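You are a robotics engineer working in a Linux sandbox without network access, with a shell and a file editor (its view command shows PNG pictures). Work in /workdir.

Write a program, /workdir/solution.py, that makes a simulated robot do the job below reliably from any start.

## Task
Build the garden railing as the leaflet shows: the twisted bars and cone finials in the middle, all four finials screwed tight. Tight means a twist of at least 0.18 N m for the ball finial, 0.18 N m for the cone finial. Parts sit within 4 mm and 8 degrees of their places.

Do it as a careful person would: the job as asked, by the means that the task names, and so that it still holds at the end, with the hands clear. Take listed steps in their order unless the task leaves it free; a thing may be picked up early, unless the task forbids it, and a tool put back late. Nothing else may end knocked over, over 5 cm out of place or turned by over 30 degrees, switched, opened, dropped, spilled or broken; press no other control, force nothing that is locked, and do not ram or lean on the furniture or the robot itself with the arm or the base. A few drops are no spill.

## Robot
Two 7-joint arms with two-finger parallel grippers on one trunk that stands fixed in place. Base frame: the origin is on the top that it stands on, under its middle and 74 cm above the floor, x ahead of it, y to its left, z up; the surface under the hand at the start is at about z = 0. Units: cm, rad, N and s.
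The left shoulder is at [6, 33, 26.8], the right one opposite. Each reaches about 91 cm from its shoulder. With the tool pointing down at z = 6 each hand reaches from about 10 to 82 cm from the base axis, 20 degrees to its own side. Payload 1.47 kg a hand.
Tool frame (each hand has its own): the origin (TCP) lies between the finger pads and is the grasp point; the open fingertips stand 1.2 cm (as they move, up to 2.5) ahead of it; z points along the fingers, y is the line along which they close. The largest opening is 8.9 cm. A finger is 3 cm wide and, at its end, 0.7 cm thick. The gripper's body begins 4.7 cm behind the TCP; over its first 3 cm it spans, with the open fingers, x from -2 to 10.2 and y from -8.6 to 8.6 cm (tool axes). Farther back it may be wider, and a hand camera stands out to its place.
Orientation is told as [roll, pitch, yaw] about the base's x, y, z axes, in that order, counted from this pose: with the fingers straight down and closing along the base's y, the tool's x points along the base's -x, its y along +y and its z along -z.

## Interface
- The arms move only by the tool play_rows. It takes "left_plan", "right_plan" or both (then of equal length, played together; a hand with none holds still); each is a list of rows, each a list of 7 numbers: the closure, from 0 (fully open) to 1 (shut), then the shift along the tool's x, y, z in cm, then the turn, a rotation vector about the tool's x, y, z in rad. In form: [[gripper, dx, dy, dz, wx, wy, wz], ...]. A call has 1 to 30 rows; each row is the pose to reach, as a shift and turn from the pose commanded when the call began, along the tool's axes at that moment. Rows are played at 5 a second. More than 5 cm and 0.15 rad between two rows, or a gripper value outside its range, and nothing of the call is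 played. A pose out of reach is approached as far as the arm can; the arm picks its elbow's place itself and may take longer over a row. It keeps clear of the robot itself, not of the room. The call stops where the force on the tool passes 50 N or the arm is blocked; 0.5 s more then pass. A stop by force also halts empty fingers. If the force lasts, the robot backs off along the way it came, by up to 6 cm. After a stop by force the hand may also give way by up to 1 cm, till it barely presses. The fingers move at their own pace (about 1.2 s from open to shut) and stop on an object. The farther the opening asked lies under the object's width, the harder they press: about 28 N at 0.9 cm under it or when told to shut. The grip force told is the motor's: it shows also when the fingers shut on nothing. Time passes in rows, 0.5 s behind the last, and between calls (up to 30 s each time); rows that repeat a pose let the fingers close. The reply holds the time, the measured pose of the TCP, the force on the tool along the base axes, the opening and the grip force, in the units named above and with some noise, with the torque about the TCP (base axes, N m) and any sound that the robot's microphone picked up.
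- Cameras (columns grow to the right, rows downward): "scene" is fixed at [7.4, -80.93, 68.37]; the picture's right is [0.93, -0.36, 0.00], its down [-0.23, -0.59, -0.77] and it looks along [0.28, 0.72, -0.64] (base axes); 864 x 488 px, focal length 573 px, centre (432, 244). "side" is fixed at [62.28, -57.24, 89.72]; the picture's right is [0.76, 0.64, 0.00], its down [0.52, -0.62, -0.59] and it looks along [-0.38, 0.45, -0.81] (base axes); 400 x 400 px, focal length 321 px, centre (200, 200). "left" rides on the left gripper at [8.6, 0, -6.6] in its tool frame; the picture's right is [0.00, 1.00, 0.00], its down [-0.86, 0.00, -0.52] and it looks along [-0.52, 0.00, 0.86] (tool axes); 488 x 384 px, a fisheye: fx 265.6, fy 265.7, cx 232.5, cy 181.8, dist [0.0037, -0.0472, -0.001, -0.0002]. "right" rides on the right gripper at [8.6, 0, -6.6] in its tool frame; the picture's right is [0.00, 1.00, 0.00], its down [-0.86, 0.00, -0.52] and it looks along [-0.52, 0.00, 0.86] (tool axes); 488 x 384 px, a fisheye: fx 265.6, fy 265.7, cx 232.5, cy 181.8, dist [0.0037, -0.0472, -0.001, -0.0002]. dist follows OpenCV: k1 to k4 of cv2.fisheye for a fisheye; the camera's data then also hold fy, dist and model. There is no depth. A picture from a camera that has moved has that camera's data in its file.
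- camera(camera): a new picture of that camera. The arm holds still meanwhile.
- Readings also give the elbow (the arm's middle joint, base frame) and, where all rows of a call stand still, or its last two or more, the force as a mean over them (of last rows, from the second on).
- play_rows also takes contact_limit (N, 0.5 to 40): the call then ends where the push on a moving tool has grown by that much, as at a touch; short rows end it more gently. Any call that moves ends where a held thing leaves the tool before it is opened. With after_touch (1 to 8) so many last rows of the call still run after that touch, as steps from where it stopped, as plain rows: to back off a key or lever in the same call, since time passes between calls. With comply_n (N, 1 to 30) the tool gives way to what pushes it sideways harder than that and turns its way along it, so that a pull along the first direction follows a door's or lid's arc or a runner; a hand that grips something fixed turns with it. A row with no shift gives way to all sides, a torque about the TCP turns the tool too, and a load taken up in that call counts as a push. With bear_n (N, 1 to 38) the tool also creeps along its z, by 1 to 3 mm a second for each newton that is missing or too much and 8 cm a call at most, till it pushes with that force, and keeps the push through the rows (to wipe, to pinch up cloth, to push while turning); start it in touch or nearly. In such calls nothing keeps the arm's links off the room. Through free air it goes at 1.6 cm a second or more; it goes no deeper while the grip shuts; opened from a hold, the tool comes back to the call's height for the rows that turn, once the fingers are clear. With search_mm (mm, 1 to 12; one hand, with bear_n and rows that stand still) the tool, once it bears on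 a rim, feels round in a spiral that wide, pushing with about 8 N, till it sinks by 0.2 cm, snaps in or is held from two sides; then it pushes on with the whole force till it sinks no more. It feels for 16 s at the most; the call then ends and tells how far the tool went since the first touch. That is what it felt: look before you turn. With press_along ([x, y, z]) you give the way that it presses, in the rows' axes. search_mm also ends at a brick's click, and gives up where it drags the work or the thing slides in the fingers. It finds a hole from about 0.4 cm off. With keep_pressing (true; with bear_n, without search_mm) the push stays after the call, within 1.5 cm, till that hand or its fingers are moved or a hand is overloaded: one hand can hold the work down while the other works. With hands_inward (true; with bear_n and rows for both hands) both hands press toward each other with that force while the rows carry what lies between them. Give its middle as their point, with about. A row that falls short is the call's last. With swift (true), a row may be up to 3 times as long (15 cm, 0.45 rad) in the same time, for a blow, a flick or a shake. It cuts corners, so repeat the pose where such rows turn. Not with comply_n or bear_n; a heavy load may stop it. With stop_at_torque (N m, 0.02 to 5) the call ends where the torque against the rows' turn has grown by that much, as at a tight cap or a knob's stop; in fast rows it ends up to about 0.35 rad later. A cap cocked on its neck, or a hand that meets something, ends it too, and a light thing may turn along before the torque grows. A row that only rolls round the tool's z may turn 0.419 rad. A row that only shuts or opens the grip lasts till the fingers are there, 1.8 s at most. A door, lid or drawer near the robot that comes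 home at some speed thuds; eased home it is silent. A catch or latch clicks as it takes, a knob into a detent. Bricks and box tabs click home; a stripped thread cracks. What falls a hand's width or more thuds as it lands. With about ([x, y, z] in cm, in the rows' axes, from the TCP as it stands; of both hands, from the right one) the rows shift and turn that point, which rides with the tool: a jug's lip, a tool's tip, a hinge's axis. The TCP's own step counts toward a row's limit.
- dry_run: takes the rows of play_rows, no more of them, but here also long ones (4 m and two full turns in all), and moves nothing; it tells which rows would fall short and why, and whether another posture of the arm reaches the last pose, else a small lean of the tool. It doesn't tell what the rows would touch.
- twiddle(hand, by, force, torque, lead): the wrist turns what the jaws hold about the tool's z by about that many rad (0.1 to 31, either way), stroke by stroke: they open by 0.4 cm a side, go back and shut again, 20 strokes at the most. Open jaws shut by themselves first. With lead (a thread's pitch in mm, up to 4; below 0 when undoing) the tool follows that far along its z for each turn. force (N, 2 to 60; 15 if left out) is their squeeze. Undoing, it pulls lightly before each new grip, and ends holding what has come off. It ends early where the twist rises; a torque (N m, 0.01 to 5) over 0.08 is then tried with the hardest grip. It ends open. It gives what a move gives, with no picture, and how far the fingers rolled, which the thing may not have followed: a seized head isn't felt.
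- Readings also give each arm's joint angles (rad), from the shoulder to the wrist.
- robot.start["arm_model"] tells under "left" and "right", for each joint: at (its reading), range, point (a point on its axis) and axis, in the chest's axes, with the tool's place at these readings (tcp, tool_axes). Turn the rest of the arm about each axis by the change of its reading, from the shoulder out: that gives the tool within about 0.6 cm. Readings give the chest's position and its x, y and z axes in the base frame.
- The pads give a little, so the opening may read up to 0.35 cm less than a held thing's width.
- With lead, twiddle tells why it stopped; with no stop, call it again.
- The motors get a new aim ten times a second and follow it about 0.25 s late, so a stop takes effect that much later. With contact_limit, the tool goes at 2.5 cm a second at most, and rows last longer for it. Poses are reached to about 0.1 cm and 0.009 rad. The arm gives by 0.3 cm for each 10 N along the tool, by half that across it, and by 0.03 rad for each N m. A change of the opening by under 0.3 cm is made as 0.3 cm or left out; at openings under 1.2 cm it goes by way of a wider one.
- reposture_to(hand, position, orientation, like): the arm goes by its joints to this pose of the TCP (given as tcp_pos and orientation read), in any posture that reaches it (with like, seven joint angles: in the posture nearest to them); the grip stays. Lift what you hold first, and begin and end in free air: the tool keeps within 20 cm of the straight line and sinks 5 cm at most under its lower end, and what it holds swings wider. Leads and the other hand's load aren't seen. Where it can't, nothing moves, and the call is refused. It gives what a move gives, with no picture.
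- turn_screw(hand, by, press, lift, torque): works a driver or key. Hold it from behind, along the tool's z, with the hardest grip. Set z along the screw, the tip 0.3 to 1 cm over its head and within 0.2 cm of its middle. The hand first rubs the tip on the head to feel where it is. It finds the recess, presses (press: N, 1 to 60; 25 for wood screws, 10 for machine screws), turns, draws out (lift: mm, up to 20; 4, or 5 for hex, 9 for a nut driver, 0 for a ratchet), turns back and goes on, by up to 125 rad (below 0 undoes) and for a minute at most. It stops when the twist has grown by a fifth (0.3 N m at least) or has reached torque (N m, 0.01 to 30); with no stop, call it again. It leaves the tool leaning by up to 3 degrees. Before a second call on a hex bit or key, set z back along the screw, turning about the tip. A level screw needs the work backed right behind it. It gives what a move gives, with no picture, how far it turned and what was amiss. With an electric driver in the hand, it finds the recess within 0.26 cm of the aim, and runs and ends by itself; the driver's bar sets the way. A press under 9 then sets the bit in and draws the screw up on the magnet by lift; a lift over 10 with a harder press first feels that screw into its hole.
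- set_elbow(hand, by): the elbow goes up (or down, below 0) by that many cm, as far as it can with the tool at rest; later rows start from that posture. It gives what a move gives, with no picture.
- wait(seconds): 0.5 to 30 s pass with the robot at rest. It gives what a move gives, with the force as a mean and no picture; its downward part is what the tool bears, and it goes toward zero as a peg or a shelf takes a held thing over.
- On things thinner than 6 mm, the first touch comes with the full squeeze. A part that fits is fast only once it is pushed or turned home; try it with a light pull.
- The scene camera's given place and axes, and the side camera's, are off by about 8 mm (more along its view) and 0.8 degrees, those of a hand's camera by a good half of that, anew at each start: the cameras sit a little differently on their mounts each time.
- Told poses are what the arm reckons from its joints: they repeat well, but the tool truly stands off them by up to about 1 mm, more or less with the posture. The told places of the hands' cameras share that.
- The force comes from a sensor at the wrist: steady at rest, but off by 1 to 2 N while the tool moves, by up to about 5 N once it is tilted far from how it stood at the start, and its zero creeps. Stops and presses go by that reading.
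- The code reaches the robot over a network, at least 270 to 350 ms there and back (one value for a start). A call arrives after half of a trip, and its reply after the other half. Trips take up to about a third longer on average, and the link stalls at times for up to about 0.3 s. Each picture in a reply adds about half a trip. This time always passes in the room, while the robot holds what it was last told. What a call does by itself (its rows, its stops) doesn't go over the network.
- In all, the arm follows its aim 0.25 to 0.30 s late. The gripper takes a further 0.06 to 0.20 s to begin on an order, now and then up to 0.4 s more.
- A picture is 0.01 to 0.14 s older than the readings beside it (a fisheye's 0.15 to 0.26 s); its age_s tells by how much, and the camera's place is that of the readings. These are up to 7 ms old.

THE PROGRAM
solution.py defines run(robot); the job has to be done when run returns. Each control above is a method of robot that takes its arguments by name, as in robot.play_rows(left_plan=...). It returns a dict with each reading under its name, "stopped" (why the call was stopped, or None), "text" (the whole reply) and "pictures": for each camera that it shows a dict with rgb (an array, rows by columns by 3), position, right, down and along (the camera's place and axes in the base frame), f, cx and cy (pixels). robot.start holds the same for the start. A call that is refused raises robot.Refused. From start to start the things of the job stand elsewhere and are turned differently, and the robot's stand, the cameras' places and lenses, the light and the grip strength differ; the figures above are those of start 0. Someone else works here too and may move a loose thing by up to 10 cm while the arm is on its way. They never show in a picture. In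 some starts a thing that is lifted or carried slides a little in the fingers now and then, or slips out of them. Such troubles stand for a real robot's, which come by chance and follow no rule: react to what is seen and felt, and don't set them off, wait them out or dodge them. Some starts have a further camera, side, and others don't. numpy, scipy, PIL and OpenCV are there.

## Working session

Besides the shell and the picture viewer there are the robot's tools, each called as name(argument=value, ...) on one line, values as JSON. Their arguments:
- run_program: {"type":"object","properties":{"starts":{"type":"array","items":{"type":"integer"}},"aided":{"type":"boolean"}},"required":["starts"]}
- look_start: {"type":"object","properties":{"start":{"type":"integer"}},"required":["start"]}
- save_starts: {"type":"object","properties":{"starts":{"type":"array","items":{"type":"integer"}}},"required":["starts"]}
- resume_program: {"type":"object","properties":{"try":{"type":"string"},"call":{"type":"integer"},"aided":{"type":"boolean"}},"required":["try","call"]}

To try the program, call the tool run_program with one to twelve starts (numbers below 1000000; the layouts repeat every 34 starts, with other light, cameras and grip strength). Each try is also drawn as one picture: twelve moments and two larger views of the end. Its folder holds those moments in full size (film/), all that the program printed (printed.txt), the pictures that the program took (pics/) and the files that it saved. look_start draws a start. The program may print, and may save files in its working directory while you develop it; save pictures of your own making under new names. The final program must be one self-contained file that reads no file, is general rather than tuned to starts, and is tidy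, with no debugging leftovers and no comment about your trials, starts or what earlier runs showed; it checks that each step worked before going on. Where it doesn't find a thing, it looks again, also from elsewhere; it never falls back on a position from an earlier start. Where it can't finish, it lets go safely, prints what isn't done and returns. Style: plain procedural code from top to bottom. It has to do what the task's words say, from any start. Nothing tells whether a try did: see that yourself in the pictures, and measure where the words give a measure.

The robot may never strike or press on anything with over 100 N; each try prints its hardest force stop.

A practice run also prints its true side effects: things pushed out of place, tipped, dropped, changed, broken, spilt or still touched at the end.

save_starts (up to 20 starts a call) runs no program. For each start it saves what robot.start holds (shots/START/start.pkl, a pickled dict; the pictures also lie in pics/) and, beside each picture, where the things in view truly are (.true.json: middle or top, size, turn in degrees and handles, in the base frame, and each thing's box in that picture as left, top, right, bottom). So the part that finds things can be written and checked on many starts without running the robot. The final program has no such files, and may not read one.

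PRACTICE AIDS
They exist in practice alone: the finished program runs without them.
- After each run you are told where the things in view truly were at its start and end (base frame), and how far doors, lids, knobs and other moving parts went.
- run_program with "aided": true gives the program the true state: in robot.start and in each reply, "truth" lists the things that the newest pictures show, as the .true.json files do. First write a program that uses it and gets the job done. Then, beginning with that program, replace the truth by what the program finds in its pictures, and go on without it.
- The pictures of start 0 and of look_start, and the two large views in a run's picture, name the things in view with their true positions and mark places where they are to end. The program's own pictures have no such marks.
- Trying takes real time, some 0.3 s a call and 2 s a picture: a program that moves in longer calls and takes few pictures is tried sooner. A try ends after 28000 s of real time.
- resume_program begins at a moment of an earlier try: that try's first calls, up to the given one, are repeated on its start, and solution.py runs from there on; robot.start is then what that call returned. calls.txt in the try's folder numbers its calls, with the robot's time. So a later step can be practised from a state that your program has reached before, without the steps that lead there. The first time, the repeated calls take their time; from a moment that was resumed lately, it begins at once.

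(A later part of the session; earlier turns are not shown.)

```bash
cd /workdir; sed -n 1,460p dev/p5_steps.py
```

```text
# ---------------------------------------------------------------- planning a carry

STEPS = [("twisted", -4.0), ("twisted", 4.0), ("plain", -12.0), ("plain", 12.0), ("straight", 0.0),
         *[("knuckle", x) for x in SOCKET_X], ("scrolled", 0.0),
         ("cone", -4.0), ("cone", 4.0), ("ball", -12.0), ("ball", 12.0)]
NAMES = {"twisted": "twisted bar", "plain": "plain bar", "straight": "straight rail", "scrolled": "scrolled rail",
         "knuckle": "knuckle", "cone": "cone finial", "ball": "ball finial"}
PIN_TOP, THREAD_START = SOCKET_FLOOR + BAR_LENGTH, 20.0
SEAT_Z = {"twisted": 1.2, "plain": 1.2, "straight": 14.7, "knuckle": 15.5, "scrolled": 18.5, "cone": 19.3, "ball": 19.3}
GRIPS = {  # height of the gripped point on the upright part, its width there, and how far the fingertips go past it
    "twisted": (12.85, 1.2, 0.63), "plain": (12.85, 1.2, 0.63), "straight": (0.4, 2.4, 1.0), "scrolled": (0.4, 2.4, 1.0),
    "knuckle": (1.5, 2.7, 1.2), "ball": (2.55, 2.7, 0.65), "cone": (2.2, 2.58, 1.2)}
SYMMETRY = {"twisted": 4, "plain": 4, "straight": 2, "scrolled": 2, "knuckle": 12, "ball": 12, "cone": 12}
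TWIST = 0.28  # N m to which the finials are screwed
TURNING_TIPS = {"cone": 21.0, "ball": 21.9}  # height of the fingertips while they spin a finial; at a ball they pass over the scroll
TIGHTENING_TIPS = {"cone": 20.9, "ball": 21.42}  # and while they tighten it, on either side of the scroll
SLANTS = [  # grips on a lying round part: (tilt along it, side of the camera, roll round it, cost)
    *[(tilt, side, 0, 0) for tilt, side in ((0.4, -1), (0.56, -1), (0.5, 1), (0.95, 1), (1.05, 1), (1.15, 1))],
    *[(0.55, side, roll, 1 + 4 * abs(roll)) for side in (1, -1) for roll in (0.35, -0.35, 0.55, -0.55)]]


def entry_z(kind):
    return SOCKET_TOP if kind in BARS else PIN_TOP


def hover_z(kind):
    return entry_z(kind) + 1.3 + SLIP * (kind in BARS) + 1.5 * (kind in RAILS) + 1.2 * (kind in FINIALS)


def grip_on(point, axes, width, bite):
    """The tool pose that has the point between the pads, with the fingertips clear of the table."""
    tool = pose(point, axes) @ pose((0.6 * axes[2, 0], 0, bite - tip_ahead(width)))
    tips = apply(tool, level(rectangle(1.5, width / 2 + 0.7), tip_ahead(width)))
    return raised(tool, max(0.13 - tips[:, 2].min(), 0))


def holds(kind, frame):
    """Ways to hold a part so that it can be seated or stood up: tool poses, and for each the part's pose in the tool frame."""
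    height, width, bite = GRIPS[kind]
    ways = []
    if kind in RAILS and lean(frame) > 0.2:
        return []
    if not lying(frame):
        for tilt in (0, 0.2, -0.2) if kind in RAILS else (0, 0.3, -0.3, 0.6, -0.6):
            turned = [frame @ flat_pose(0, 0, 0, spin) for spin in spins(SYMMETRY[kind])]
            tools = [grip_on(apply(own, (0, 0, height)), own[:3, :3] @ turn((0, tilt, 0)) @ DOWNWARD, width, bite) for own in turned]
            ways.append({"helds": [inverse(tool) @ own for tool, own in zip(tools, turned)], "tools": tools, "cost": 4 * abs(tilt)})
    else:
        slants = SLANTS
        if kind in BARS:
            height, slants = 13.1 if kind == "twisted" else 10, [(tilt, 1, 0, 0) for tilt in (0.55, 0.8, 1.0)]
        for tilt, side, roll, cost in slants:
            for end in [frame, frame @ pose((0, 0, KNUCKLE_HIGH), DOWNWARD)][:1 + (kind == "knuckle")]:
                level_axes = tool_pose((0, 0, 0), heading(end[:3, 2]), tilt)[:3, :3] * (side, side, 1)
                tool = grip_on(apply(end, (0, 0, height)), turn(roll * end[:3, 2]) @ level_axes, width, 1.1)
                own = inverse(tool) @ end
                ways.append({"helds": [own @ flat_pose(0, 0, 0, heading(own[1, :2]) - np.pi / 2)], "tools": [tool], "cost": cost})
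    return [dict(way, kind=kind, height=height, width=width, open=width + play_room, cost=way["cost"] + extra)
            for play_room, extra in ((2.6, 0), (1.3, 3)) for way in ways]


def rough_holds(thing):
    """Ways to hold a part anyhow, only to bring it to a better place; the easiest that have room round the gripper."""
    kind, frame = thing["kind"], thing["pose"]
    axis, ways, boxes = frame[:3, 0 if kind in RAILS else 2], [], fixtures([thing, *of_kind("rest")])
    if kind in PROFILES:
        piece = apply(frame, SHAPES[kind]["points"]) - middle_of(kind, frame)
        starts = [(0, aside, yaw, 0, lying(frame) * (abs(np.sin(yaw)) + 2 * abs(np.sin(2 * yaw))) + abs(aside))
                  for yaw in spins(12) for aside in (0, 0.8, -0.8)]
    else:
        piece = (level(rectangle(1.2, 0.4), 0)[:, [2, 0, 1]] if kind in RAILS else level(rectangle(0.65, 0.65), 0)) @ frame[:3, :3].T
        starts = [(offset, 0, yaw, -np.arcsin(axis[2]) * np.cos(yaw), abs(offset) / 2)
                  for yaw in spins(2) for offset in (0, 2, -2, 4.5, -4.5, 7, -7)[:5 if kind in BARS else 7]]
    leans = [(0, 0), (0.5, 0), (-0.5, 0), (0, 0.3), (0, -0.3), (0, 0.6), (0, -0.6)]
    for (offset, aside, yaw, slope, cost), (pitch, roll), bite, play_room in product(starts, leans, (1.0, 0.5), (2.6, 1.1)):
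        axes = tool_pose((0, 0, 0), heading(axis) + yaw, slope + pitch, roll)[:3, :3]
        across = piece @ axes[:, 1]
        point = middle_of(kind, frame) + offset * axis + aside * axes[:, 0] + (across.max() + across.min()) / 2 * axes[:, 1]
        tool, width = grip_on(point, axes, np.ptp(across), bite), np.ptp(across)
        spheres = hand_spheres(width + play_room)
        room = (box_distance(boxes, apply(tool, spheres[:, :3])) - spheres[:, 3]).min()
        cost += 2 * abs(pitch) + 4 * abs(roll) + (bite < 1) + 1.5 * (play_room < 2) - 2 * min(room - 1, 0)
        ways += [{"helds": [inverse(tool) @ frame], "tools": [tool], "cost": cost, "kind": kind, "width": width,
                  "open": width + play_room, "rough": True}] * bool(room > 0)
    return sorted(ways, key=lambda way: way["cost"])[:60]


def approach(tool):
    """Tool poses from which a thing is looked at and then taken."""
    return [raised(tool @ pose((0, 0, -5)), 3), tool @ pose((0, 0, -3)), tool]


def sightings(tool, kind):
    """Tool poses near this one from which the seat shows on either side of the held part."""
    across, eye = tool[:3, 1], tool @ LENS
    back = np.cross(across, UP) * np.sign(np.cross(across, UP) @ (tool[:3, 0] + 0.5 * tool[:3, 2]))
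    gaze = np.arctan2(-eye[:3, 2] @ back, -eye[2, 2])
    away = max((eye[2, 3] - entry_z(kind)) * np.tan(gaze - 0.4) - (eye - tool)[:3, 3] @ back, -2.5)
    return [shifted(tool, away * back + side * 3.0 * across) for side in (1, -1)]


def seatings(kind, held, x):
    """Tool paths that show the seat from both sides, and then bring the held part into it."""
    if kind in FINIALS and held[2, 2] > -0.99:
        return []
    options = []
    for spin in spins(SYMMETRY[kind]):
        seat = foot() @ flat_pose(x, 0, THREAD_START if kind in FINIALS else SEAT_Z[kind], spin)
        seated = seat @ inverse(held)
        above = raised(seated, hover_z(kind) - seat[2, 3])
        strokes = [seated @ flat_pose(0, 0, 0, angle) for angle in (0.9, -0.9) if kind in FINIALS]
        options.append({"path": [*sightings(above, kind), above, *strokes, seated], "spin": spin,
                        "cost": 0.5 * abs(np.cos(spin)) * (kind not in RAILS)})
    return options


def settings(held, places):
    """Tool paths that set a held part down at one of the (pose, cost) places; a steep tool leaves it leaning a little."""
    options = []
    for frame, cost in places:
        tool = max([frame @ flat_pose(0, 0, 0, spin) @ inverse(held) for spin in spins(1 + lying(frame))], key=lambda tool: -tool[2, 2])
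        extra = max(lean(tool @ pose(axes=DOWNWARD)) - (1.12 if tool[2, 0] > 0.3 else 0.56 if tool[2, 0] < -0.3 else 0.8), 0)
        if extra < 0.14:
            hinge = np.cross(tool[:3, 2], -UP)
            tip = pose(frame[:3, 3] + UP * 1.15 * np.sin(extra), turn(hinge / max(norm(hinge), 1e-9) * extra))
            tool = tip @ shifted(tool, -frame[:3, 3])
            options.append({"path": [raised(tool, 4), tool @ pose((0, 0, -4)), tool], "cost": cost + 5 * extra, "frame": frame})
    return options


def plan_carry(thing, places, deliveries, rough=False):
    """Hands and holds with which the thing can be taken at one of the (pose, cost) places, and delivered; best first."""
    plans = []
    by_hold = zip(*[rough_holds(thing) if rough else holds(thing["kind"], frame) for frame, _ in places])
    for same in sorted(by_hold, key=lambda same: same[0]["cost"]):
        hold = same[0]
        if any(plan["sure"] and plan["cost"] < hold["cost"] for plan in plans):
            break
        paths = deliveries(hold["helds"][0])
        grips = [{"path": approach(tool), "held": held, "cost": cost, "frame": frame}
                 for each, (frame, cost) in zip(same, places) for tool, held in zip(each["tools"], each["helds"])]
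        for hand in HANDS if paths else ():
            takes = roomy(choose(hand, grips, hold["open"], skip=[thing, *of_kind("rest")], alone=True))
            gives = takes and roomy(choose(hand, paths, hold["width"] + 1, skip=[thing], alone=True))
            if gives:
                sure = all((rough or best["room"] > 0.55) and not best["flip"] and not failures(hand, best) for best in (takes[0], gives[0]))
                plans.append(dict(hold, hand=hand, takes=takes, sure=sure,
                                  score=takes[0]["score"] + gives[0]["score"] - hold["cost"] - 0.5 * (hand != S["busy"])))
    return sorted(plans, key=lambda plan: -plan["score"])


def roomy(ranked):
    return [option for option in ranked if option["room"] > 0]


def free_places(thing, rest):
    """Places on free parts of the table, with their costs, for the thing resting in this pose."""
    far, right, left = S["edges"]
    spots = np.array([(a, b, 1.5) for a in np.arange(14, min(far, 80) - 8, 4) for b in np.arange(right + 10, left - 9, 4)])
    room = box_distance(fixtures([thing]) + column("left") + column("right"), spots)
    reach = np.min([abs(np.linalg.norm((spots - shoulder(hand))[:, :2], axis=1) - 40) for hand in HANDS], 0)
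    cost = np.linalg.norm(spots - thing["pose"][:3, 3], axis=1) / 25 - np.minimum(room, 12) / 3 + reach / 20
    cost += 100 * ((room < 4.5) | (reach > 19))
    body, places = load_spheres(thing["kind"], rest), []
    while len(places) < 80 and cost.min() < 50:
        k = cost.argmin()
        frames = [flat_pose(*spots[k, :2], 0, spin) for spin in spins(12)]
        places += [(frame @ rest, cost[k]) for frame in frames
                   if (box_distance(fixtures([thing]), apply(frame, body[:, :3])) - body[:, 3]).min() > 2.5]
        cost[np.linalg.norm(spots - spots[k], axis=1) < 9] = 100
    return [(frame, price - places[0][1]) for frame, price in places]


def good_places(thing, rest, deliveries):
    """The free places from which the thing, resting in this pose, is best taken on, and the least score of doing so."""
    places = free_places(thing, rest)
    symmetric = thing["kind"] in PROFILES and not lying(rest)
    plans = plan_carry(thing, [(frame, 0) for frame, _ in places[::12 if symmetric else 1]], deliveries) if places else []
    least = plans[0]["score"] - 1 if plans else -np.inf
    good = [take["frame"] for plan in plans for take in plan["takes"] if plan["score"] - plan["takes"][0]["score"] + take["score"] > least]
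    return [(frame, cost) for frame, cost in places
            if any(apart(frame, each)[0] < 0.1 and (symmetric or apart(frame, each)[1] < 0.1) for each in good)], least


def tipped(kind, angle):
    """The pose of a part on the table with its middle over the origin: a rail rolled, or another part tilted, by the angle."""
    return grounded(kind, pose(axes=turn((angle, 0, 0) if kind in RAILS else (0, angle, 0))) @ pose((0, 0, -MIDDLES[kind])))


def plan_stopover(thing, to_seat, to_beat):
    """Plans that put the thing down where it is taken on better: upright or, if that is awkward, lying."""
    kind, frame = thing["kind"], thing["pose"]
    plans, rest, landing = [], np.eye(4), np.eye(4)
    if kind in PROFILES or kind in BARS and not lying(frame):
        upright, then = good_places(thing, rest, to_seat)
        plans = [dict(plan, places=upright, score=min(plan["score"], then) - 1.5)
                 for plan in plan_carry(thing, [(frame, 0)], lambda held: settings(held, upright))[:1]]
        if max([to_beat] + [plan["score"] for plan in plans]) > 2:
            return plans
    if kind in RAILS:
        roll = roll_of(frame)
        landing = tipped(kind, np.copysign(max(abs(roll) - 0.75, min(abs(roll), 0.7)), roll))
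    elif lying(frame):
        rest, landing = tipped(kind, np.pi / 2), tipped(kind, np.pi / 2 if kind in BARS else lean(frame))
    if kind in PROFILES and lying(frame):
        places, least = good_places(thing, rest, lambda held: settings(held, upright))
        then = min(least, then) - 1.5
    else:
        places, then = good_places(thing, rest, to_seat)
    places = [(place @ inverse(rest) @ landing, cost) for place, cost in places]
    return plans + [dict(plan, places=places, score=min(plan["score"], then) - 1.5)
                    for plan in plan_carry(thing, [(frame, 0)], lambda held: settings(held, places), rough=True)[:1]]


def on_railing(thing):
    """Whether a loose part touches the railing, where it may be in the way."""
    body = load_spheres(thing["kind"], thing["pose"])[3 * (thing["kind"] in BARS):]
    return (box_distance([box for part in (S["foot"], *built()) for box in boxes_of(part)], body[:, :3]) - body[:, 3]).min() < 0.5


def plan_step(kind, x):
    """Chooses a part and how to carry it: to its seat, or to a better place on the table, or not at all (None)."""
    def to_seat(held):
        return seatings(kind, held, x)

    for things in ([thing for thing in loose(kind) if on_railing(thing)], loose(kind)):
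        plans = [(thing, plan) for thing in things if kind in BARS or lean(thing["pose"]) < 0.2
                 for plan in plan_carry(thing, [(thing["pose"], 0)], to_seat)[:1]]
        for thing in sorted(things, key=lambda thing: norm(thing["pose"][:3, 3] - apply(foot(), (x, 0, 0)))):
            to_beat = max([plan["score"] for _, plan in plans], default=-np.inf)
            if to_beat < (-np.inf if thing.get("stowed") else 3):
                plans += [(thing, plan) for plan in plan_stopover(thing, to_seat, to_beat)]
        if plans:
            return max(plans, key=lambda pair: pair[1]["score"])
    return loose(kind)[0], None


def drags(thing):
    """Tool paths that set the shut fingertips on a part and draw it to where it has more room."""
    kind, frame = thing["kind"], thing["pose"]
    body, boxes = load_spheres(kind, frame)[3 * (kind in BARS):], fixtures([thing, *of_kind("rest")])

    def merit(way):
        moved = body[:, :3] + way * np.array([1, 2, 4, 6])[:, None, None]
        room = np.minimum(box_distance(boxes, moved) - body[:, 3], 4)
        reach = min(abs(norm((moved[-1].mean(0) - shoulder(hand))[:2]) - 40) for hand in HANDS)
        return room.min(1).sum() + room.mean() - reach / 4 - 20 * (not on_table(moved[-1].mean(0), 4))

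    way = max((turn((0, 0, angle))[:, 0] for angle in spins(16)), key=merit)
    middle, along = line_of(kind, frame) if kind not in PROFILES else (middle_of(kind, frame), np.zeros(3))
    top = apply(frame, SHAPES[kind]["points"])[:, 2].max() - middle[2] if kind in PROFILES else 0.7
    leans = [(0, 0), *[pair for angle in (0.2, -0.2, 0.45, -0.45) for pair in ((angle, 0), (0, angle))]]
    options = []
    for offset, yaw, (pitch, roll) in product((0, 2, -2, 4, -4, 6, -6)[:7 if along.any() else 1], spins(4), leans):
        tool = tool_pose(middle + offset * along + top * UP + 0.4 * way, heading(way) + yaw, pitch, roll) @ pose((0, 0, -tip_ahead(0)))
        options.append({"path": [raised(tool, 5), raised(tool, 0.6), shifted(raised(tool, 0.6), 5 * way)],
                        "cost": abs(offset) / 4 + 3 * abs(pitch + roll)})
    return options


# ---------------------------------------------------------------- taking a part and setting it down

def recognise(thing, view):
    """Fits the thing in a close picture. It has to show as thought, unless it has been found there for the second time."""
    kind, before = thing["kind"], thing["pose"]
    middle = middle_of(kind, before)
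    views = views_for(kind, middle, [view], besides(thing))
    frame, quality = refit(kind, before, views, (10, 6, 4, 3, 2, 2))
    if quality == 0:
        frame, quality = refit(kind, before, [view], (6, 4, 3, 2, 2))
    share = overlap(views, kind, frame)
    alike = share > 0.65 and quality + share > 1.15 if kind in PROFILES else quality > 0.4
    bores = bores_shown(views, frame) if kind == "knuckle" and lean(frame) < 0.2 else []
    debug("refit", kind, frame[:3, 3] - before[:3, 3], round(lean(frame), 2), round(quality, 2), round(share, 2), np.array(bores))
    if alike and min(bores, default=1) > 0.15:
        thing["pose"] = frame
    elif share < 0.15 or not doubted(kind, before):
        S["doubts"].append(middle)
        raise Astray(f"the {NAMES[kind]} is not where it was")


def withdraw(hand, by):
    slide(hand, S["aim"][hand] @ pose((0, 0, -3)), step=1.0)
    slide(hand, raised(S["aim"][hand], by))


def take(thing, plan):
    """Grips the thing and lifts it. Returns the hold, or None if it has to be planned anew."""
    hand, kind = plan["hand"], thing["kind"]
    employ(hand)
    set_gap(hand, plan["open"])
    option = go(plan["takes"])
    if option is None:
        return None
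    label("take " + kind)
    own = inverse(thing["pose"]) @ option["path"][-1]
    for k in range(2):
        if slide(hand, approach(thing["pose"] @ own)[k], contact_limit=8):
            blame(option)
            raise Astray(f"something is in the way to the {NAMES[kind]}")
        if not (k and kind in BARS and not lying(thing["pose"])):
            recognise(thing, look(hand))
    tr(kind, thing["pose"][:3, 3])
    grip = thing["pose"] @ own
    grip = raised(grip, max(0.13 - apply(grip, level(rectangle(1.5, plan["width"] / 2 + 0.7), tip_ahead(plan["width"])))[:, 2].min(), 0))
    blocked = slide(hand, raised(grip, 0.8), step=0.5, contact_limit=5) or slide(hand, grip, step=0.2, contact_limit=4)
    narrowest, widest = (0.4, plan["open"]) if "rough" in plan else (plan["width"] - 0.45, plan["width"] + 0.45)
    if blocked and apart(tool_now(hand), grip)[0] > 0.45 or not narrowest < set_gap(hand, 0) < widest:
        say("bad grip", hand)
        blame(option)
        set_gap(hand, plan["open"])
        withdraw(hand, 3)
        raise Astray(f"the {NAMES[kind]} cannot be gripped as planned")
    say("grip", hand)
    deeper = (tool_now(hand)[2, 3] - (thing["pose"] @ own)[2, 3]) * UP
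    held, stood = shifted(option["held"], -grip[:3, :3].T @ deeper), thing["pose"]
    hold = dict(plan, thing=thing, held=held, gripped=held, stood=tool_now(hand) @ held)
    hold["width"], thing["pose"], S["hold"] = gap_now(hand) if "rough" in plan else plan["width"], None, hold
    way = stood[:3, 2] if kind in BARS and not lying(stood) else UP
    slide(hand, shifted(grip, way * (5.5 + SLIP * (kind in BARS))), step=1.0)
    check_hold()
    if kind in BARS and lying(stood) and "rough" not in plan:
        pause()
        measure_held(hold, [look(hand)])
    return hold


def check_hold():
    if gap_now(S["hold"]["hand"]) < EMPTY:
        raise Astray(f"the {NAMES[S['hold']['kind']]} has left the fingers")


def carry(hold, options):
    """Takes the held part to the first pose of the best option, and returns that."""
    load = load_spheres(hold["kind"], hold["held"])
    option = go(choose(hold["hand"], options, hold["width"] + 1), load)
    if option is None:
        raise Astray(f"there is no way for the {NAMES[hold['kind']]}")
    return option


def release(hold, by=2.6):
    set_gap(hold["hand"], hold["width"] + by)
    S["hold"] = None


def land(hold, tool):
    """Lowers the held part onto the table, where it rests with the tool at about this pose, and lets go."""
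    hand, rolled = hold["hand"], abs(tool[2, 1])
    if not slide(hand, raised(tool, 0.9), step=0.3, contact_limit=4):
        slide(hand, raised(tool, -1.0), step=0.08, contact_limit=2.5)
    say(f"landed {tool_now(hand)[2, 3] - tool[2, 3]:.2f}", hand)
    check_hold()
    if hold["kind"] in PROFILES and tool_now(hand)[2, 3] - tool[2, 3] > 1.4:
        slide(hand, raised(S["aim"][hand], 4))
        raise Astray(f"something lies under the {NAMES[hold['kind']]}")
    if rolled > 0.4:
        slide(hand, raised(S["aim"][hand], 0.4))
    release(hold, 2.6 - 2 * rolled)
    withdraw(hand, 4)


def find_again(thing):
    """Looks how a part has come to rest."""
    short = missing(thing["kind"])
    take_stock([], [thing])
    if missing(thing["kind"]) > short:
        raise Astray(f"the {NAMES[thing['kind']]} is not where it was put")


def set_down(hold):
    """Puts the held part on its free place, and looks how it has come to rest if it was only roughly held."""
    label("set " + hold["kind"])
    thing, option = hold["thing"], carry(hold, settings(hold["held"], hold["places"]))
    land(hold, option["path"][-1])
    thing["pose"] = option["frame"]
    if "rough" in hold:
        find_again(thing)


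def drag(thing):
    """Draws a part that cannot be gripped where it lies toward open table, with the fingertips pressed on it."""
    ranked = [option for hand in HANDS for option in choose(hand, drags(thing), 0, skip=[thing, *of_kind("rest")], alone=True)]
    for option in sorted(roomy(ranked), key=lambda option: -option["score"])[:4]:
        hand, (_, first, last) = option["hand"], option["path"]
        employ(hand)
        set_gap(hand, 0)
        if go([option]):
            if slide(hand, first, step=0.5, contact_limit=3) or slide(hand, raised(first, -1.5), step=0.15, contact_limit=3):
                way = (last - first)[:3, 3]
                play(hand, [shifted(S["aim"][hand], way * share) for share in np.arange(1, 17) / 16],
                     bear_n=5, press_along=[float(v) for v in -S["aim"][hand][2, :3]])
                thing["pose"] = shifted(thing["pose"], 0.6 * way)
            say("dragged", hand)
            slide(hand, raised(S["aim"][hand], 6))
            set_gap(hand, OPEN)
            return find_again(thing)
    raise Stuck(f"neither hand can get at the {NAMES[thing['kind']]}")


def put_aside(hold):
    """Puts the held part back where it was taken, or else on a free place."""
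    kind, stood = hold["kind"], hold["stood"]
    thing, tool = {"kind": kind, "pose": stood}, stood @ inverse(hold["held"])
    back = [] if on_railing(thing) else [{"path": [raised(tool, 5.5 + SLIP), tool], "cost": 0}]
    elsewhere = settings(hold["held"], free_places(thing, grounded(kind, shifted(stood, -middle_of(kind, stood)))))
    for options in (back, elsewhere):
        try:
            option = carry(hold, options)
            if options is elsewhere or "stowed" not in hold["thing"]:
                return land(hold, option["path"][-1])
            if enter(hold, stood, BLOCK_TOP) and lower(hold, BLOCK_FLOOR - 0.6, 0.2, 5):
                release(hold)
                return withdraw(hold["hand"], 4)
            lift(hold, BLOCK_TOP + 2)
        except Astray as trouble:
            debug("put aside:", trouble)


def give_back():
    """Frees the hand of what is still in it; at the last by lowering that beside the railing till it touches."""
    hold = S["hold"]
    if hold is None:
        return
    hand = hold["hand"]
    if gap_now(hand) > EMPTY:
        put_aside(hold)
    if S["hold"] and gap_now(hand) > EMPTY:
        along, across, _ = (inverse(foot()) @ held_pose(hold))[:3, 3]
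        if abs(along) < 19 and abs(across) < 9:
            side = np.sign((shoulder(hand) - foot()[:3, 3]) @ foot()[:3, 1])
            slide(hand, shifted(S["aim"][hand], foot()[:3, 1] * (9 * side - across)), contact_limit=4)
        slide(hand, raised(S["aim"][hand], -held_height(hold)), step=0.3, contact_limit=4)
    if S["hold"]:
        release(hold)
        withdraw(hand, 4)


# ---------------------------------------------------------------- putting a part in its place

def held_pose(hold):
    return tool_now(hold["hand"]) @ hold["held"]


def held_height(hold):
    return held_pose(hold)[2, 3]


def lower(hold, height, step=0.08, limit=2.5):
    """Lowers the held part till its foot is at this height. Returns whether it touched something before."""
    hand = hold["hand"]
    touched = slide(hand, raised(S["aim"][hand], height - held_height(hold)), step=step, contact_limit=limit)
    check_hold()
    return bool(touched)


def lift(hold, height):
    slide(hold["hand"], raised(S["aim"][hold["hand"]], height - held_height(hold)), step=1.0)
```

```bash
cd /workdir; sed -n 460,904p dev/p5_steps.py; cat dev/hooks.py
```

```text
    slide(hold["hand"], raised(S["aim"][hold["hand"]], height - held_height(hold)), step=1.0)
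    check_hold()


def shift_to(hold, spot, height, step=0.1):
    """Shifts the held part till its foot is over the spot at this height. Returns whether it touched something before."""
    miss = np.r_[spot, height] - held_pose(hold)[:3, 3]
    touched = slide(hold["hand"], shifted(S["aim"][hold["hand"]], miss), step=step, contact_limit=3)
    check_hold()
    return bool(touched)


def measure_held(hold, views):
    """Fits the part's pose in the fingers anew: how it has swung, and how it has slid unless that has been felt."""
    kind, gauged, base = hold["kind"], hold.get("gauged", False), hold["held"]
    views = [without(view, drawn(besides())) for view in views]
    if kind in PROFILES:
        base = hold["gripped"] @ pose(UP * gauged * (inverse(hold["gripped"]) @ base)[2, 3])
    about, back = base @ pose((0, 0, hold["height"])), pose((0, 0, -hold["height"]))

    def best(starts, across, depth, pitch):
        fits = []
        for slid, swung in starts:
            start = nudged(about, (0, 0, -slid, 0, swung, 0))
            x, quality = fit(lambda x: [(view, view["tool"] @ nudged(start, x) @ back) for view in views],
                             SHAPES["bar end" if kind in BARS else kind],
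                             (across, max(across, 0.1), depth, 0.01, pitch, 0.01 if kind in RAILS else 1e-4))
            fits.append((quality - 0.01 * slid - min(0.3 * abs(swung), 0.09), x + (0, 0, -slid, 0, swung, 0), nudged(start, x) @ back))
        debug("held", kind, len(starts), *[np.round(v, 2) for v in max(fits, key=lambda entry: entry[0])[:2]])
        return max(fits, key=lambda entry: entry[0])

    if kind not in BARS:
        swings, across = ((0, 0.15, -0.15), 0.3) if kind in RAILS else ((0, 0.3, -0.3)[:1 + 2 * (kind in FINIALS)], 0.01)
        quality, x, held = best([(0, swung) for swung in swings], across, 0.3, 0.05)
        if abs(x[2]) < (0.4 if kind in RAILS else 0.25) or gauged:
            swung = kind in RAILS or abs(x[4]) > 0.1
            quality, x, held = best([(0, x[4] * swung)], 0.3 if kind in RAILS else 0.03, 1e-4, 0.05 if swung else 0.003)
    elif gap_now(hold["hand"]) < 1.0 and not gauged:
        quality, x, held = best([(slid, 0) for slid in (0, 1.5, 3, 4.5)], 0.1, 1.0, 0.003)
    else:
        quality, x, held = best([(0, swung) for swung in (0, 0.05, -0.05, 0.12, -0.12)], 0.1, 1e-4, 0.05)
        if quality < 0.65:
            quality, x, held = best([(0, swung) for swung in np.arange(-1.19, 0.6, 0.07)], 0.1, 1e-4, 0.05)
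    if quality > 0.25:
        hold["held"] = held
    if kind in FINIALS:
        if apart(hold["held"], hold["gripped"])[1] > 0.14:
            raise Astray(f"the {NAMES[kind]} has swung in the fingers")
        hold["held"] = pose(hold["held"][:3, 3], hold["gripped"][:3, :3])


def measure_seat(hold, views, x):
    """Fits the railing anew, and returns the frame of the foot as it is best taken for this seat."""
    kind = hold["kind"]
    views = [without(view, [(SHAPES[kind], view["tool"] @ hold["held"])]) for view in views]
    if not find_railing(views):
        raise Astray("the railing is not where it was")
    if kind in BARS:
        return fit_pose([without(view, drawn(besides(S["foot"]))) for view in views], SHAPES["foot"], foot(),
                        (0.2, 0.2, 0, 0, 0, 0.02), (3, 2, 2))[0]
    if kind in FINIALS:
        top = joined([(SHAPES[thing["kind"]], thing["seat"]) for thing in built() if thing["kind"] not in BARS])
        found, quality = fit_pose(views, top, foot(), (0.15, 0.15, 0, 0, 0, 0.01), (3, 2, 2))
        debug("top", (inverse(foot()) @ found)[:2, 3], round(quality, 2))
        return found
    shifts = []
    for place in (-4, 4) if kind in RAILS else (x,):
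        pin = foot() @ pose((place, 0, SOCKET_FLOOR))
        found, quality = fit_pose(views, SHAPES["pin"], pin, (0.15, 0.15, 0, 0, 0, 0), (4, 3, 2, 2))
        debug("pin", (inverse(pin) @ found)[:2, 3], round(quality, 2))
        shifts += [found[:3, 3] - pin[:3, 3]] * (quality > 0.4)
    return shifted(foot(), np.mean(shifts, 0)) if shifts else foot()


def sight(hold, x, spin):
    """Looks at the held part and its seat from two sides. Returns the seat."""
    hand, kind, views = hold["hand"], hold["kind"], []
    for spot in sightings(foot() @ flat_pose(x, 0, hover_z(kind), spin) @ inverse(hold["held"]), kind):
        if slide(hand, spot, contact_limit=6):
            lift(hold, held_height(hold) + 2)
        pause()
        views.append(look(hand))
    check_hold()
    measure_held(hold, views)
    return measure_seat(hold, views, x) @ flat_pose(x, 0, SEAT_Z[kind], spin)


def come_over(hold, seat, entry):
    """Brings the held part's foot down to just over the rim of a seat. Returns whether it touched something before.

    A ball finial comes down a little farther in, and only then moves over: its foot is as wide as the scroll leaves room.
    """
    hand, steps = hold["hand"], [(seat, 0.9, 0.2), (seat, 0.3, 0.1)]
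    if hold["kind"] == "ball":
        inside = shifted(seat, 0.3 * inward(seat))
        steps = [(inside, 1.3, 0.3), (inside, 0.2, 0.1), (seat, 0.2, 0.06)]
    slide(hand, raised(steps[0][0], max(held_height(hold), entry + 1.3) - seat[2, 3]) @ inverse(hold["held"]))
    for frame, height, step in steps:
        if shift_to(hold, frame[:2, 3], entry + height, step):
            return True
    debug("over", (inverse(seat) @ held_pose(hold))[:2, 3])
    return False


def inward(seat):
    """The direction along the railing from a seat toward the middle."""
    return foot()[:3, 0] * np.sign(foot()[:3, 0] @ (foot() - seat)[:3, 3])


def gauge(hold, seat):
    """Touches the rim of the seat with the part, a little off its middle, to learn how low the part is in the fingers."""
    hand, entry = hold["hand"], entry_z(hold["kind"])
    across = S["aim"][hand][:3, 1]
    aside = across * np.copysign(0.9 if hold["kind"] in BARS else 0.6, across @ (foot() - seat)[:3, 3])
    if come_over(hold, shifted(seat, aside), entry):
        lift(hold, held_height(hold) + 0.5)
    if lower(hold, min(held_height(hold) - 1.0, entry - 0.6), 0.06, 2):
        slid = held_height(hold) - entry
        debug("gauge", round(slid, 2), reading(hand, "contact_force"))
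        hold.update(held=shifted(hold["held"], -slid * tool_now(hand)[2, :3]), gauged=True)
    lift(hold, hover_z(hold["kind"]))


def press(hold, rolls=(0, 0, 0), **how):
    """Bears down on the held part while it is turned about its axis by these angles."""
    hand, part = hold["hand"], S["aim"][hold["hand"]] @ hold["held"]
    play(hand, [part @ flat_pose(0, 0, 0, roll) @ inverse(hold["held"]) for roll in rolls],
         bear_n=5, press_along=[float(v) for v in -S["aim"][hand][2, :3]], **how)
    say(f"press {held_height(hold):.2f}", hand)
    check_hold()


def entered(hold, entry):
    return held_height(hold) < entry - (0.11 if hold["kind"] in FINIALS else 0.45)


def try_in(hold, seat, entry):
    """Lowers the held part from over its seat till it touches. Returns whether it got as low as the rim."""
    if not come_over(hold, seat, entry):
        lower(hold, entry - 0.8, 0.06 if hold["kind"] in FINIALS else 0.08)
    if hold["kind"] in BARS and entry - 0.45 < held_height(hold) < entry - 0.1:
        lower(hold, entry - 0.8, limit=5)
    tr(hold["kind"], seat[:3, 3])
    say(f"in {held_height(hold) - entry:.2f}", hold["hand"])
    return held_height(hold) < entry + 0.2


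def hop_in(hold, seat, entry):
    """Sets the part lightly on one spot after another, the likeliest first, till it goes in."""
    spots = np.stack(np.meshgrid(*[np.linspace(-0.4, 0.4, 33)] * 2), -1)
    chance = sum(weight * np.exp(-0.5 * (spots ** 2).sum(2) / spread ** 2) for weight, spread in ((1, 0.07), (0.06, 0.16)))
    turns = np.array([1, -1, 0, 1, -1, 0, 1, -1]) * 0.007 * (hold["kind"] in RAILS)
    for angle in turns[:8 if hold["kind"] in BARS else 5]:
        if entered(hold, entry):
            return
        chance[abs(spots - (inverse(seat) @ held_pose(hold))[:2, 3]).max(2) < 0.06] *= 0.4 if angle else 0.1
        aim = spots[np.unravel_index(cv2.blur(chance, (5, 5)).argmax(), chance.shape)]
        chance[abs(spots - aim).max(2) < 0.06] *= 0.6
        lift(hold, entry + 1.3)
        debug("hop", aim)
        if not try_in(hold, seat @ flat_pose(*aim, 0, angle), entry):
            return


def sits_right(hold):
    """Whether a part that went lower than the rim did so by going in, rather than by swinging in the fingers."""
    if hold["kind"] in RAILS:
        seen = dict(hold, gauged=True)
        pause()
        measure_held(seen, [look(hold["hand"])])
        return apart(seen["held"], hold["held"])[1] < 0.04
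    return hold["kind"] not in FINIALS or held_height(hold) > THREAD_START - 0.25


def enter(hold, seat, entry):
    """Lowers the held part over the rim of its seat, feeling for the way in if need be. Returns whether it went in."""
    if try_in(hold, seat, entry):
        if hold["kind"] in PROFILES and not entered(hold, entry):
            press(hold, search_mm=3)
        hop_in(hold, seat, entry)
    return entered(hold, entry) and sits_right(hold)


def push_home(hold):
    """Lowers a part that has entered its seat as far as it goes. Returns whether it has come to rest on something."""
    kind = hold["kind"]
    wiggle = {"rolls": np.array([1, 0, -1, 0, 1, 0, -1, 0]) * (0.01 if kind in RAILS else 0.1)}
    for help_it in (wiggle if kind in RAILS else {"search_mm": 2}, wiggle, None):
        touched = lower(hold, SEAT_Z[kind] - 0.7, 0.2, 5)
        say(f"down {held_height(hold) - SEAT_Z[kind]:.2f}", hold["hand"])
        if not touched or held_height(hold) < SEAT_Z[kind] + 0.4 or not help_it:
            return touched
        press(hold, **help_it)


def run_down(hand, kind, axis):
    """Spins a finial that sits on its pin till it begins to resist."""
    yaw, height = heading(-tool_now(hand)[:2, 0]), TURNING_TIPS[kind] + tip_ahead(GRIPS[kind][1])
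    label("screw")
    for _ in range(9):
        reply = keep(S["robot"].twiddle(hand=hand, by=6.2, force=15, lead=0.1))
        S["aim"][hand], S["closure"][hand], S["hold"] = tool_now(hand), 1 - gap_now(hand) / OPEN, None
        say("twiddle", hand)
        if reply["stopped"]:
            return
        slide(hand, tool_pose((*axis, height + 0.3), yaw), step=0.2, contact_limit=6)
        slide(hand, raised(S["aim"][hand], height - tool_now(hand)[2, 3]), step=0.1, contact_limit=6)


def leave_seat(hand, width):
    set_gap(hand, width + 1.6)
    S["hold"] = None
    slide(hand, raised(S["aim"][hand], max(PIN_TOP + 9.5 - S["aim"][hand][2, 3], 0)))


def straddle(thing, x, tips, offset, yaws, stroke):
    """Brings a hand's open fingers down round a finial on its pin, shifted by offset toward the middle of the railing.

    Returns the hand and the tool poses at the two ends of a stroke, or None.
    """
    width, seat, options = GRIPS[thing["kind"]][1], foot() @ pose((x, 0, 0)), []
    for yaw in yaws:
        tool = tool_pose(seat[:3, 3] + offset * inward(seat) + (tips + tip_ahead(width)) * UP, heading(foot()[:3, 0]) + yaw)
        ends = [seat @ flat_pose(0, 0, 0, angle) @ inverse(seat) @ tool for angle in (stroke, -stroke)]
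        options.append({"path": [raised(tool, 7), tool, *ends], "cost": 0})
    for hand in (S["busy"], other(S["busy"])):
        ranked = choose(hand, options, width + 1.6, skip=[thing], alone=True)
        if roomy(ranked):
            employ(hand)
            set_gap(hand, width + 1.6)
            option = go(ranked)
            if option and not slide(hand, option["path"][1], step=0.4, contact_limit=5):
                slide(hand, raised(S["aim"][hand], option["path"][1][2, 3] - tool_now(hand)[2, 3]), step=0.1, contact_limit=5)
                return hand, option["path"][2:]
            leave_seat(hand, width)
    return None


def twist_on(hand, axis):
    """The torque on the tool about an upright axis."""
    lever = (axis - tool_now(hand)[:3, 3]) / 100
    return (reading(hand, "wrist_torque") - np.cross(lever, reading(hand, "contact_force")))[2]


def tighten(thing, x):
    """Turns a finial in short, slow strokes with the hardest grip.

    Returns whether it has resisted the full twist twice, or None if the fingers find no finial there.
    """
    kind, width, axis, stops = thing["kind"], GRIPS[thing["kind"]][1], apply(foot(), (x, 0, 0)), 0
    hand, ends = straddle(thing, x, TIGHTENING_TIPS[kind], 0.6, spins(2), 0.3) or (None, None)
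    if hand is None:
        return False
    label("tighten")
    for _ in range(8):
        slide(hand, ends[0], contact_limit=6)
        free = twist_on(hand, axis)
        if set_gap(hand, 0) < 1.0:
            leave_seat(hand, width)
            return None
        stopped = play(hand, [between(*ends, share) for share in np.arange(1, 31) / 30], stop_at_torque=TWIST)
        twist = twist_on(hand, axis) - free
        say(f"stroke {twist:.2f} {apart(ends[0], tool_now(hand))[1]:.2f}", hand)
        set_gap(hand, width + 1.0)
        stops += twist > 0.22 or "torque" in (stopped or "") or "twist" in (stopped or "")
        if stops == 2:
            break
    leave_seat(hand, width)
    return stops == 2


def fasten(thing, x):
    """Makes a finial tight, spinning it farther on as long as it is not down. Returns the same as tighten."""
    kind = thing["kind"]
    for _ in range(3):
        tight = thing["pose"][2, 3] < SEAT_Z[kind] + 0.35 and tighten(thing, x)
        if tight or tight is None:
            return tight
        hand, _ = straddle(thing, x, TURNING_TIPS[kind], 0, spins(4), 0.9) or (None, None)
        if hand:
            run_down(hand, kind, apply(foot(), (x, 0, 0))[:2])
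            leave_seat(hand, GRIPS[kind][1])
        thing["pose"] = foot() @ pose((x, 0, SEAT_Z[kind]))
    return False


def inspect(kind, x):
    """Looks at a seat from the side. Returns the pose of the part that is there, or None."""
    model, best = SHAPES[kind], (None, 0.36)
    if kind in BARS:
        model = dict(model, points=np.maximum(model["points"], (-1, -1, 9)))
    label("check " + kind)
    yaws = sorted(heading(foot()[:3, 1]) + np.array([0, 0.5, -0.5, np.pi, np.pi + 0.5, np.pi - 0.5]),
                  key=lambda yaw: abs(wrap(yaw - heading(-S["aim"][S["busy"]][:2, 0]))))
    for first in (0, 3):
        for view in view_at(apply(foot(), (x, 0, 18)), (22, 27, 33), np.roll(yaws, first), (-0.3, 0)):
            best = max([best, *seat_fits(view, kind, model, x)], key=lambda entry: entry[1])
        tr(kind, apply(foot(), (x, 0, SEAT_Z[kind])))
        if best[0] is not None:
            break
    return best[0]


def seat_fits(view, kind, model, x):
    """Poses and merits of a part that is in its seat, or stuck above it."""
    fit_railing([without(view, [(SHAPES[kind], foot() @ pose((x, 0, SEAT_Z[kind])))])], foot())
    fits = []
    for rise in (0, 0.7, 1.4, 2.1, 2.8, 3.5):
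        frame, quality = fit_pose([view], model, foot() @ pose((x, 0, SEAT_Z[kind] + rise)),
                                  (0.05, 0.05, 0.3, 0, 0.02 * (kind in RAILS), 0), (4, 3, 2, 2))
        fits.append((frame, quality - 0.1 * (rise > 0)))
    debug("check", kind, [(round(frame[2, 3] - SEAT_Z[kind], 2), round(quality, 2)) for frame, quality in fits])
    return fits


def bring_in(hold, x, option):
    """Measures the held part and its seat, and brings the one into the other."""
    kind = hold["kind"]
    for attempt in range(5):
        railing, held = foot(), hold["held"]
        seat = sight(hold, x, option["spin"])
        if apart(railing, foot())[0] > 1.5 or apart(held, hold["held"])[1] > 0.2:
            option = carry(hold, seatings(kind, hold["held"], x))
            continue
        if not hold.get("gauged") and (attempt or kind in BARS + FINIALS):
            gauge(hold, seat)
            seat = sight(hold, x, option["spin"])
        seat = seat @ flat_pose(0, 0, 0, (0, 0, 0.1, -0.1, 0)[attempt] * (kind in BARS))
        if enter(hold, seat, entry_z(kind)) and (kind in FINIALS or push_home(hold)):
            return
        hold["gauged"] = False
        lift(hold, hover_z(kind))
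    blame(option)
    raise Astray(f"the {NAMES[kind]} does not go in")


def put(hold, x):
    """Carries the held part into its seat and lets go. Returns whether it was felt to be home."""
    hand, kind = hold["hand"], hold["kind"]
    label("put " + kind)
    option = carry(hold, seatings(kind, hold["held"], x))
    try:
        bring_in(hold, x, option)
        home = abs(held_height(hold) - SEAT_Z[kind]) < 0.45
        if kind in FINIALS:
            run_down(hand, kind, held_pose(hold)[:2, 3])
    except Astray:
        if gap_now(hand) > EMPTY:
            raise
        home = False
    leave_seat(hand, hold["width"])
    hold["thing"]["pose"] = foot() @ pose((x, 0, SEAT_Z[kind]))
    return home


def confirm(thing, x, home):
    """Checks a part that was put in its seat, and counts it as built if it is right. Returns whether it is."""
    kind, found = thing["kind"], inspect(thing["kind"], x)
    if kind in FINIALS:
        thing["pose"] = thing["pose"] if found is None else found
        home = tighten(thing, x) if found is None else fasten(thing, x)
        found = None if home is None else inspect(kind, x)
    if found is None:
        print(f"The {NAMES[kind]} does not show in its seat; looking for it on the table.")
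        forget(thing)
        survey(kind)
        forget(*[each for each in loose(kind) if home and apart(each["pose"], thing["pose"])[0] < 1.5])
        if not (home and missing(kind)):
            return False
        found = thing["pose"]
        S["things"].append(thing)
    thing["pose"] = found
    thing.pop("stowed", None)
    if abs(found[2, 3] - SEAT_Z[kind]) < (0.6 if home else 0.3) and (home or kind not in FINIALS):
        thing["seat"] = flat_pose(x, 0, SEAT_Z[kind], 0)
        move_foot(foot())
    elif kind in FINIALS:
        raise Stuck(f"the {NAMES[kind]} does not get tight")
    return "seat" in thing


# ---------------------------------------------------------------- the job

def build_in(kind, x):
    """Does one step of the leaflet, looking the table over again whenever something has gone astray."""
    stale = False
    for _ in range(20):
        thing = None
        try:
            if stale or not loose(kind):
                survey(kind)
                stale = False
            if not loose(kind):
                raise Stuck(f"no loose {NAMES[kind]} is found")
            thing, plan = plan_step(kind, x)
            if plan is None:
                debug("PLAN drag", kind, thing["pose"][:3, 3], round(lean(thing["pose"]), 2))
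                drag(thing)
                continue
            debug("PLAN", kind, x, plan["hand"], round(plan["score"], 1), round(plan["cost"], 1), "stop" * ("places" in plan), "rough" * ("rough" in plan), thing["pose"][:3, 3], round(lean(thing["pose"]), 2))
            hold = take(thing, plan)
            if hold and "places" in hold:
                set_down(hold)
            elif hold and confirm(thing, x, put(hold, x)):
                return
        except Astray as trouble:
            print(f"{trouble}; looking again")
            debug("ASTRAY", trouble)
            dev_count()
            give_back()
            forget(thing)
            stale = True
    raise Stuck(f"the {NAMES[kind]} cannot be fitted")


def get_bearings():
    for _ in range(3):
        try:
            return first_survey()
        except Astray as trouble:
            print(f"{trouble}; looking again")
    raise Stuck("the foot rail is not found")


def run(robot):
    robot = Spy(robot)
    S.clear()
    S.update(robot=robot, reply=robot.start, arm={}, things=[], room=[], failed=[], doubts=[], hold=None, busy="left", dice=np.random.default_rng(0),
             mount={hand: np.zeros(6) for hand in HANDS}, parked=dict.fromkeys(HANDS, False), closure=dict.fromkeys(HANDS, 0.0))
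    S["aim"] = {hand: tool_now(hand) for hand in HANDS}
    load_arms(robot.start)
    todo = list(STEPS)
    try:
        get_bearings()
        while todo:
            build_in(*todo[0])
            del todo[0]
        print("The railing is built and all four finials are tight.")
    except Stuck as trouble:
        give_back()
        print(f"Stopped: {trouble}. Not done: {', '.join(NAMES[kind] for kind, _ in todo)}.")
    finally:
        dev_save()
    for hand in (S["busy"], other(S["busy"])):
        park(hand)


# DEV-BEGIN
import pickle, time
DEV = {"log": [], "pics": [], "t0": time.time(), "label": ""}
np.set_printoptions(precision=3, suppress=True, linewidth=200)
def debug(*a):
    with open("log.txt", "a") as f: print(f"[{S['reply']['clock']:.0f} p{len(DEV['pics'])}]", *a, file=f)
class Spy:
    def __init__(s, r): s.r = r; s.Refused = r.Refused; s.start = r.start
    def __getattr__(s, n):
        def f(**k):
            try: rep = getattr(s.r, n)(**k)
            except s.Refused as e:
                DEV["log"].append({"call": n, "args": k, "refused": str(e)}); raise
            DEV["log"].append({a: b for a, b in rep.items() if a != "pictures"} | {"call": n, "args": k})
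            if "truth" in rep: DEV["truth"] = rep["truth"]
            if n == "camera" and len(DEV["pics"]) % 20 == 19: dev_save(False)
            return rep
        return f
_look = look
def look(hand):
    v = _look(hand)
    DEV["pics"].append({k: x for k, x in v.items() if k not in ("image", "free", "rgb", "tints")} | {"joints": {h: joints_now(h) for h in HANDS}, "mount": S["mount"][hand].copy(), "label": DEV["label"], "call": len(DEV["log"]), "truth": DEV.get("truth")})
    return v
def debug_move(hand, r, short):
    if short or (r["stopped"] and "force on the tool changed" not in r["stopped"]) or "sound" in r["text"] or "heard" in r["text"]: say("MOVE", hand)
def say(tag,h):
    r=S['reply']; debug(tag,r[h+'_tcp_pos'],r[h+'_orientation'],'F',r[h+'_contact_force'],'gap',r[h+'_finger_gap'],*[l[:150] for l in r['text'].split('\n') if not l.startswith(('clock','left_','right_','chest')) and 'force on the tool changed' not in l and 'allow a turn' not in l])
def tr(name, near):
    T=[t for t in DEV.get('truth') or [] if name in t['name']]
    if T:
        t=min(T,key=lambda t:norm(np.array(t['centre'])-near)); debug('   TRUE',t['name'],t['centre'],t['foot_top_z'],t['yaw'],t['tilt'])
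def dev_count():
    DEV["n"] = DEV.get("n", 0) + 1
    if DEV["n"] > 14: raise Stuck("dev limit")
def label(t): DEV["label"] = t
def dev_save(end=True):
    pickle.dump({"log": DEV["log"], "pics": DEV["pics"], "start": {k: v for k, v in S["robot"].start.items() if k != "pictures"}, "S": {k: v for k, v in S.items() if k not in ("robot", "views")}}, open("data.pkl", "wb"))
    if end: print("real time", round(time.time() - DEV["t0"]), "cpu", round(time.process_time()), "MB", __import__("resource").getrusage(0).ru_maxrss // 1024)
# DEV-END
```

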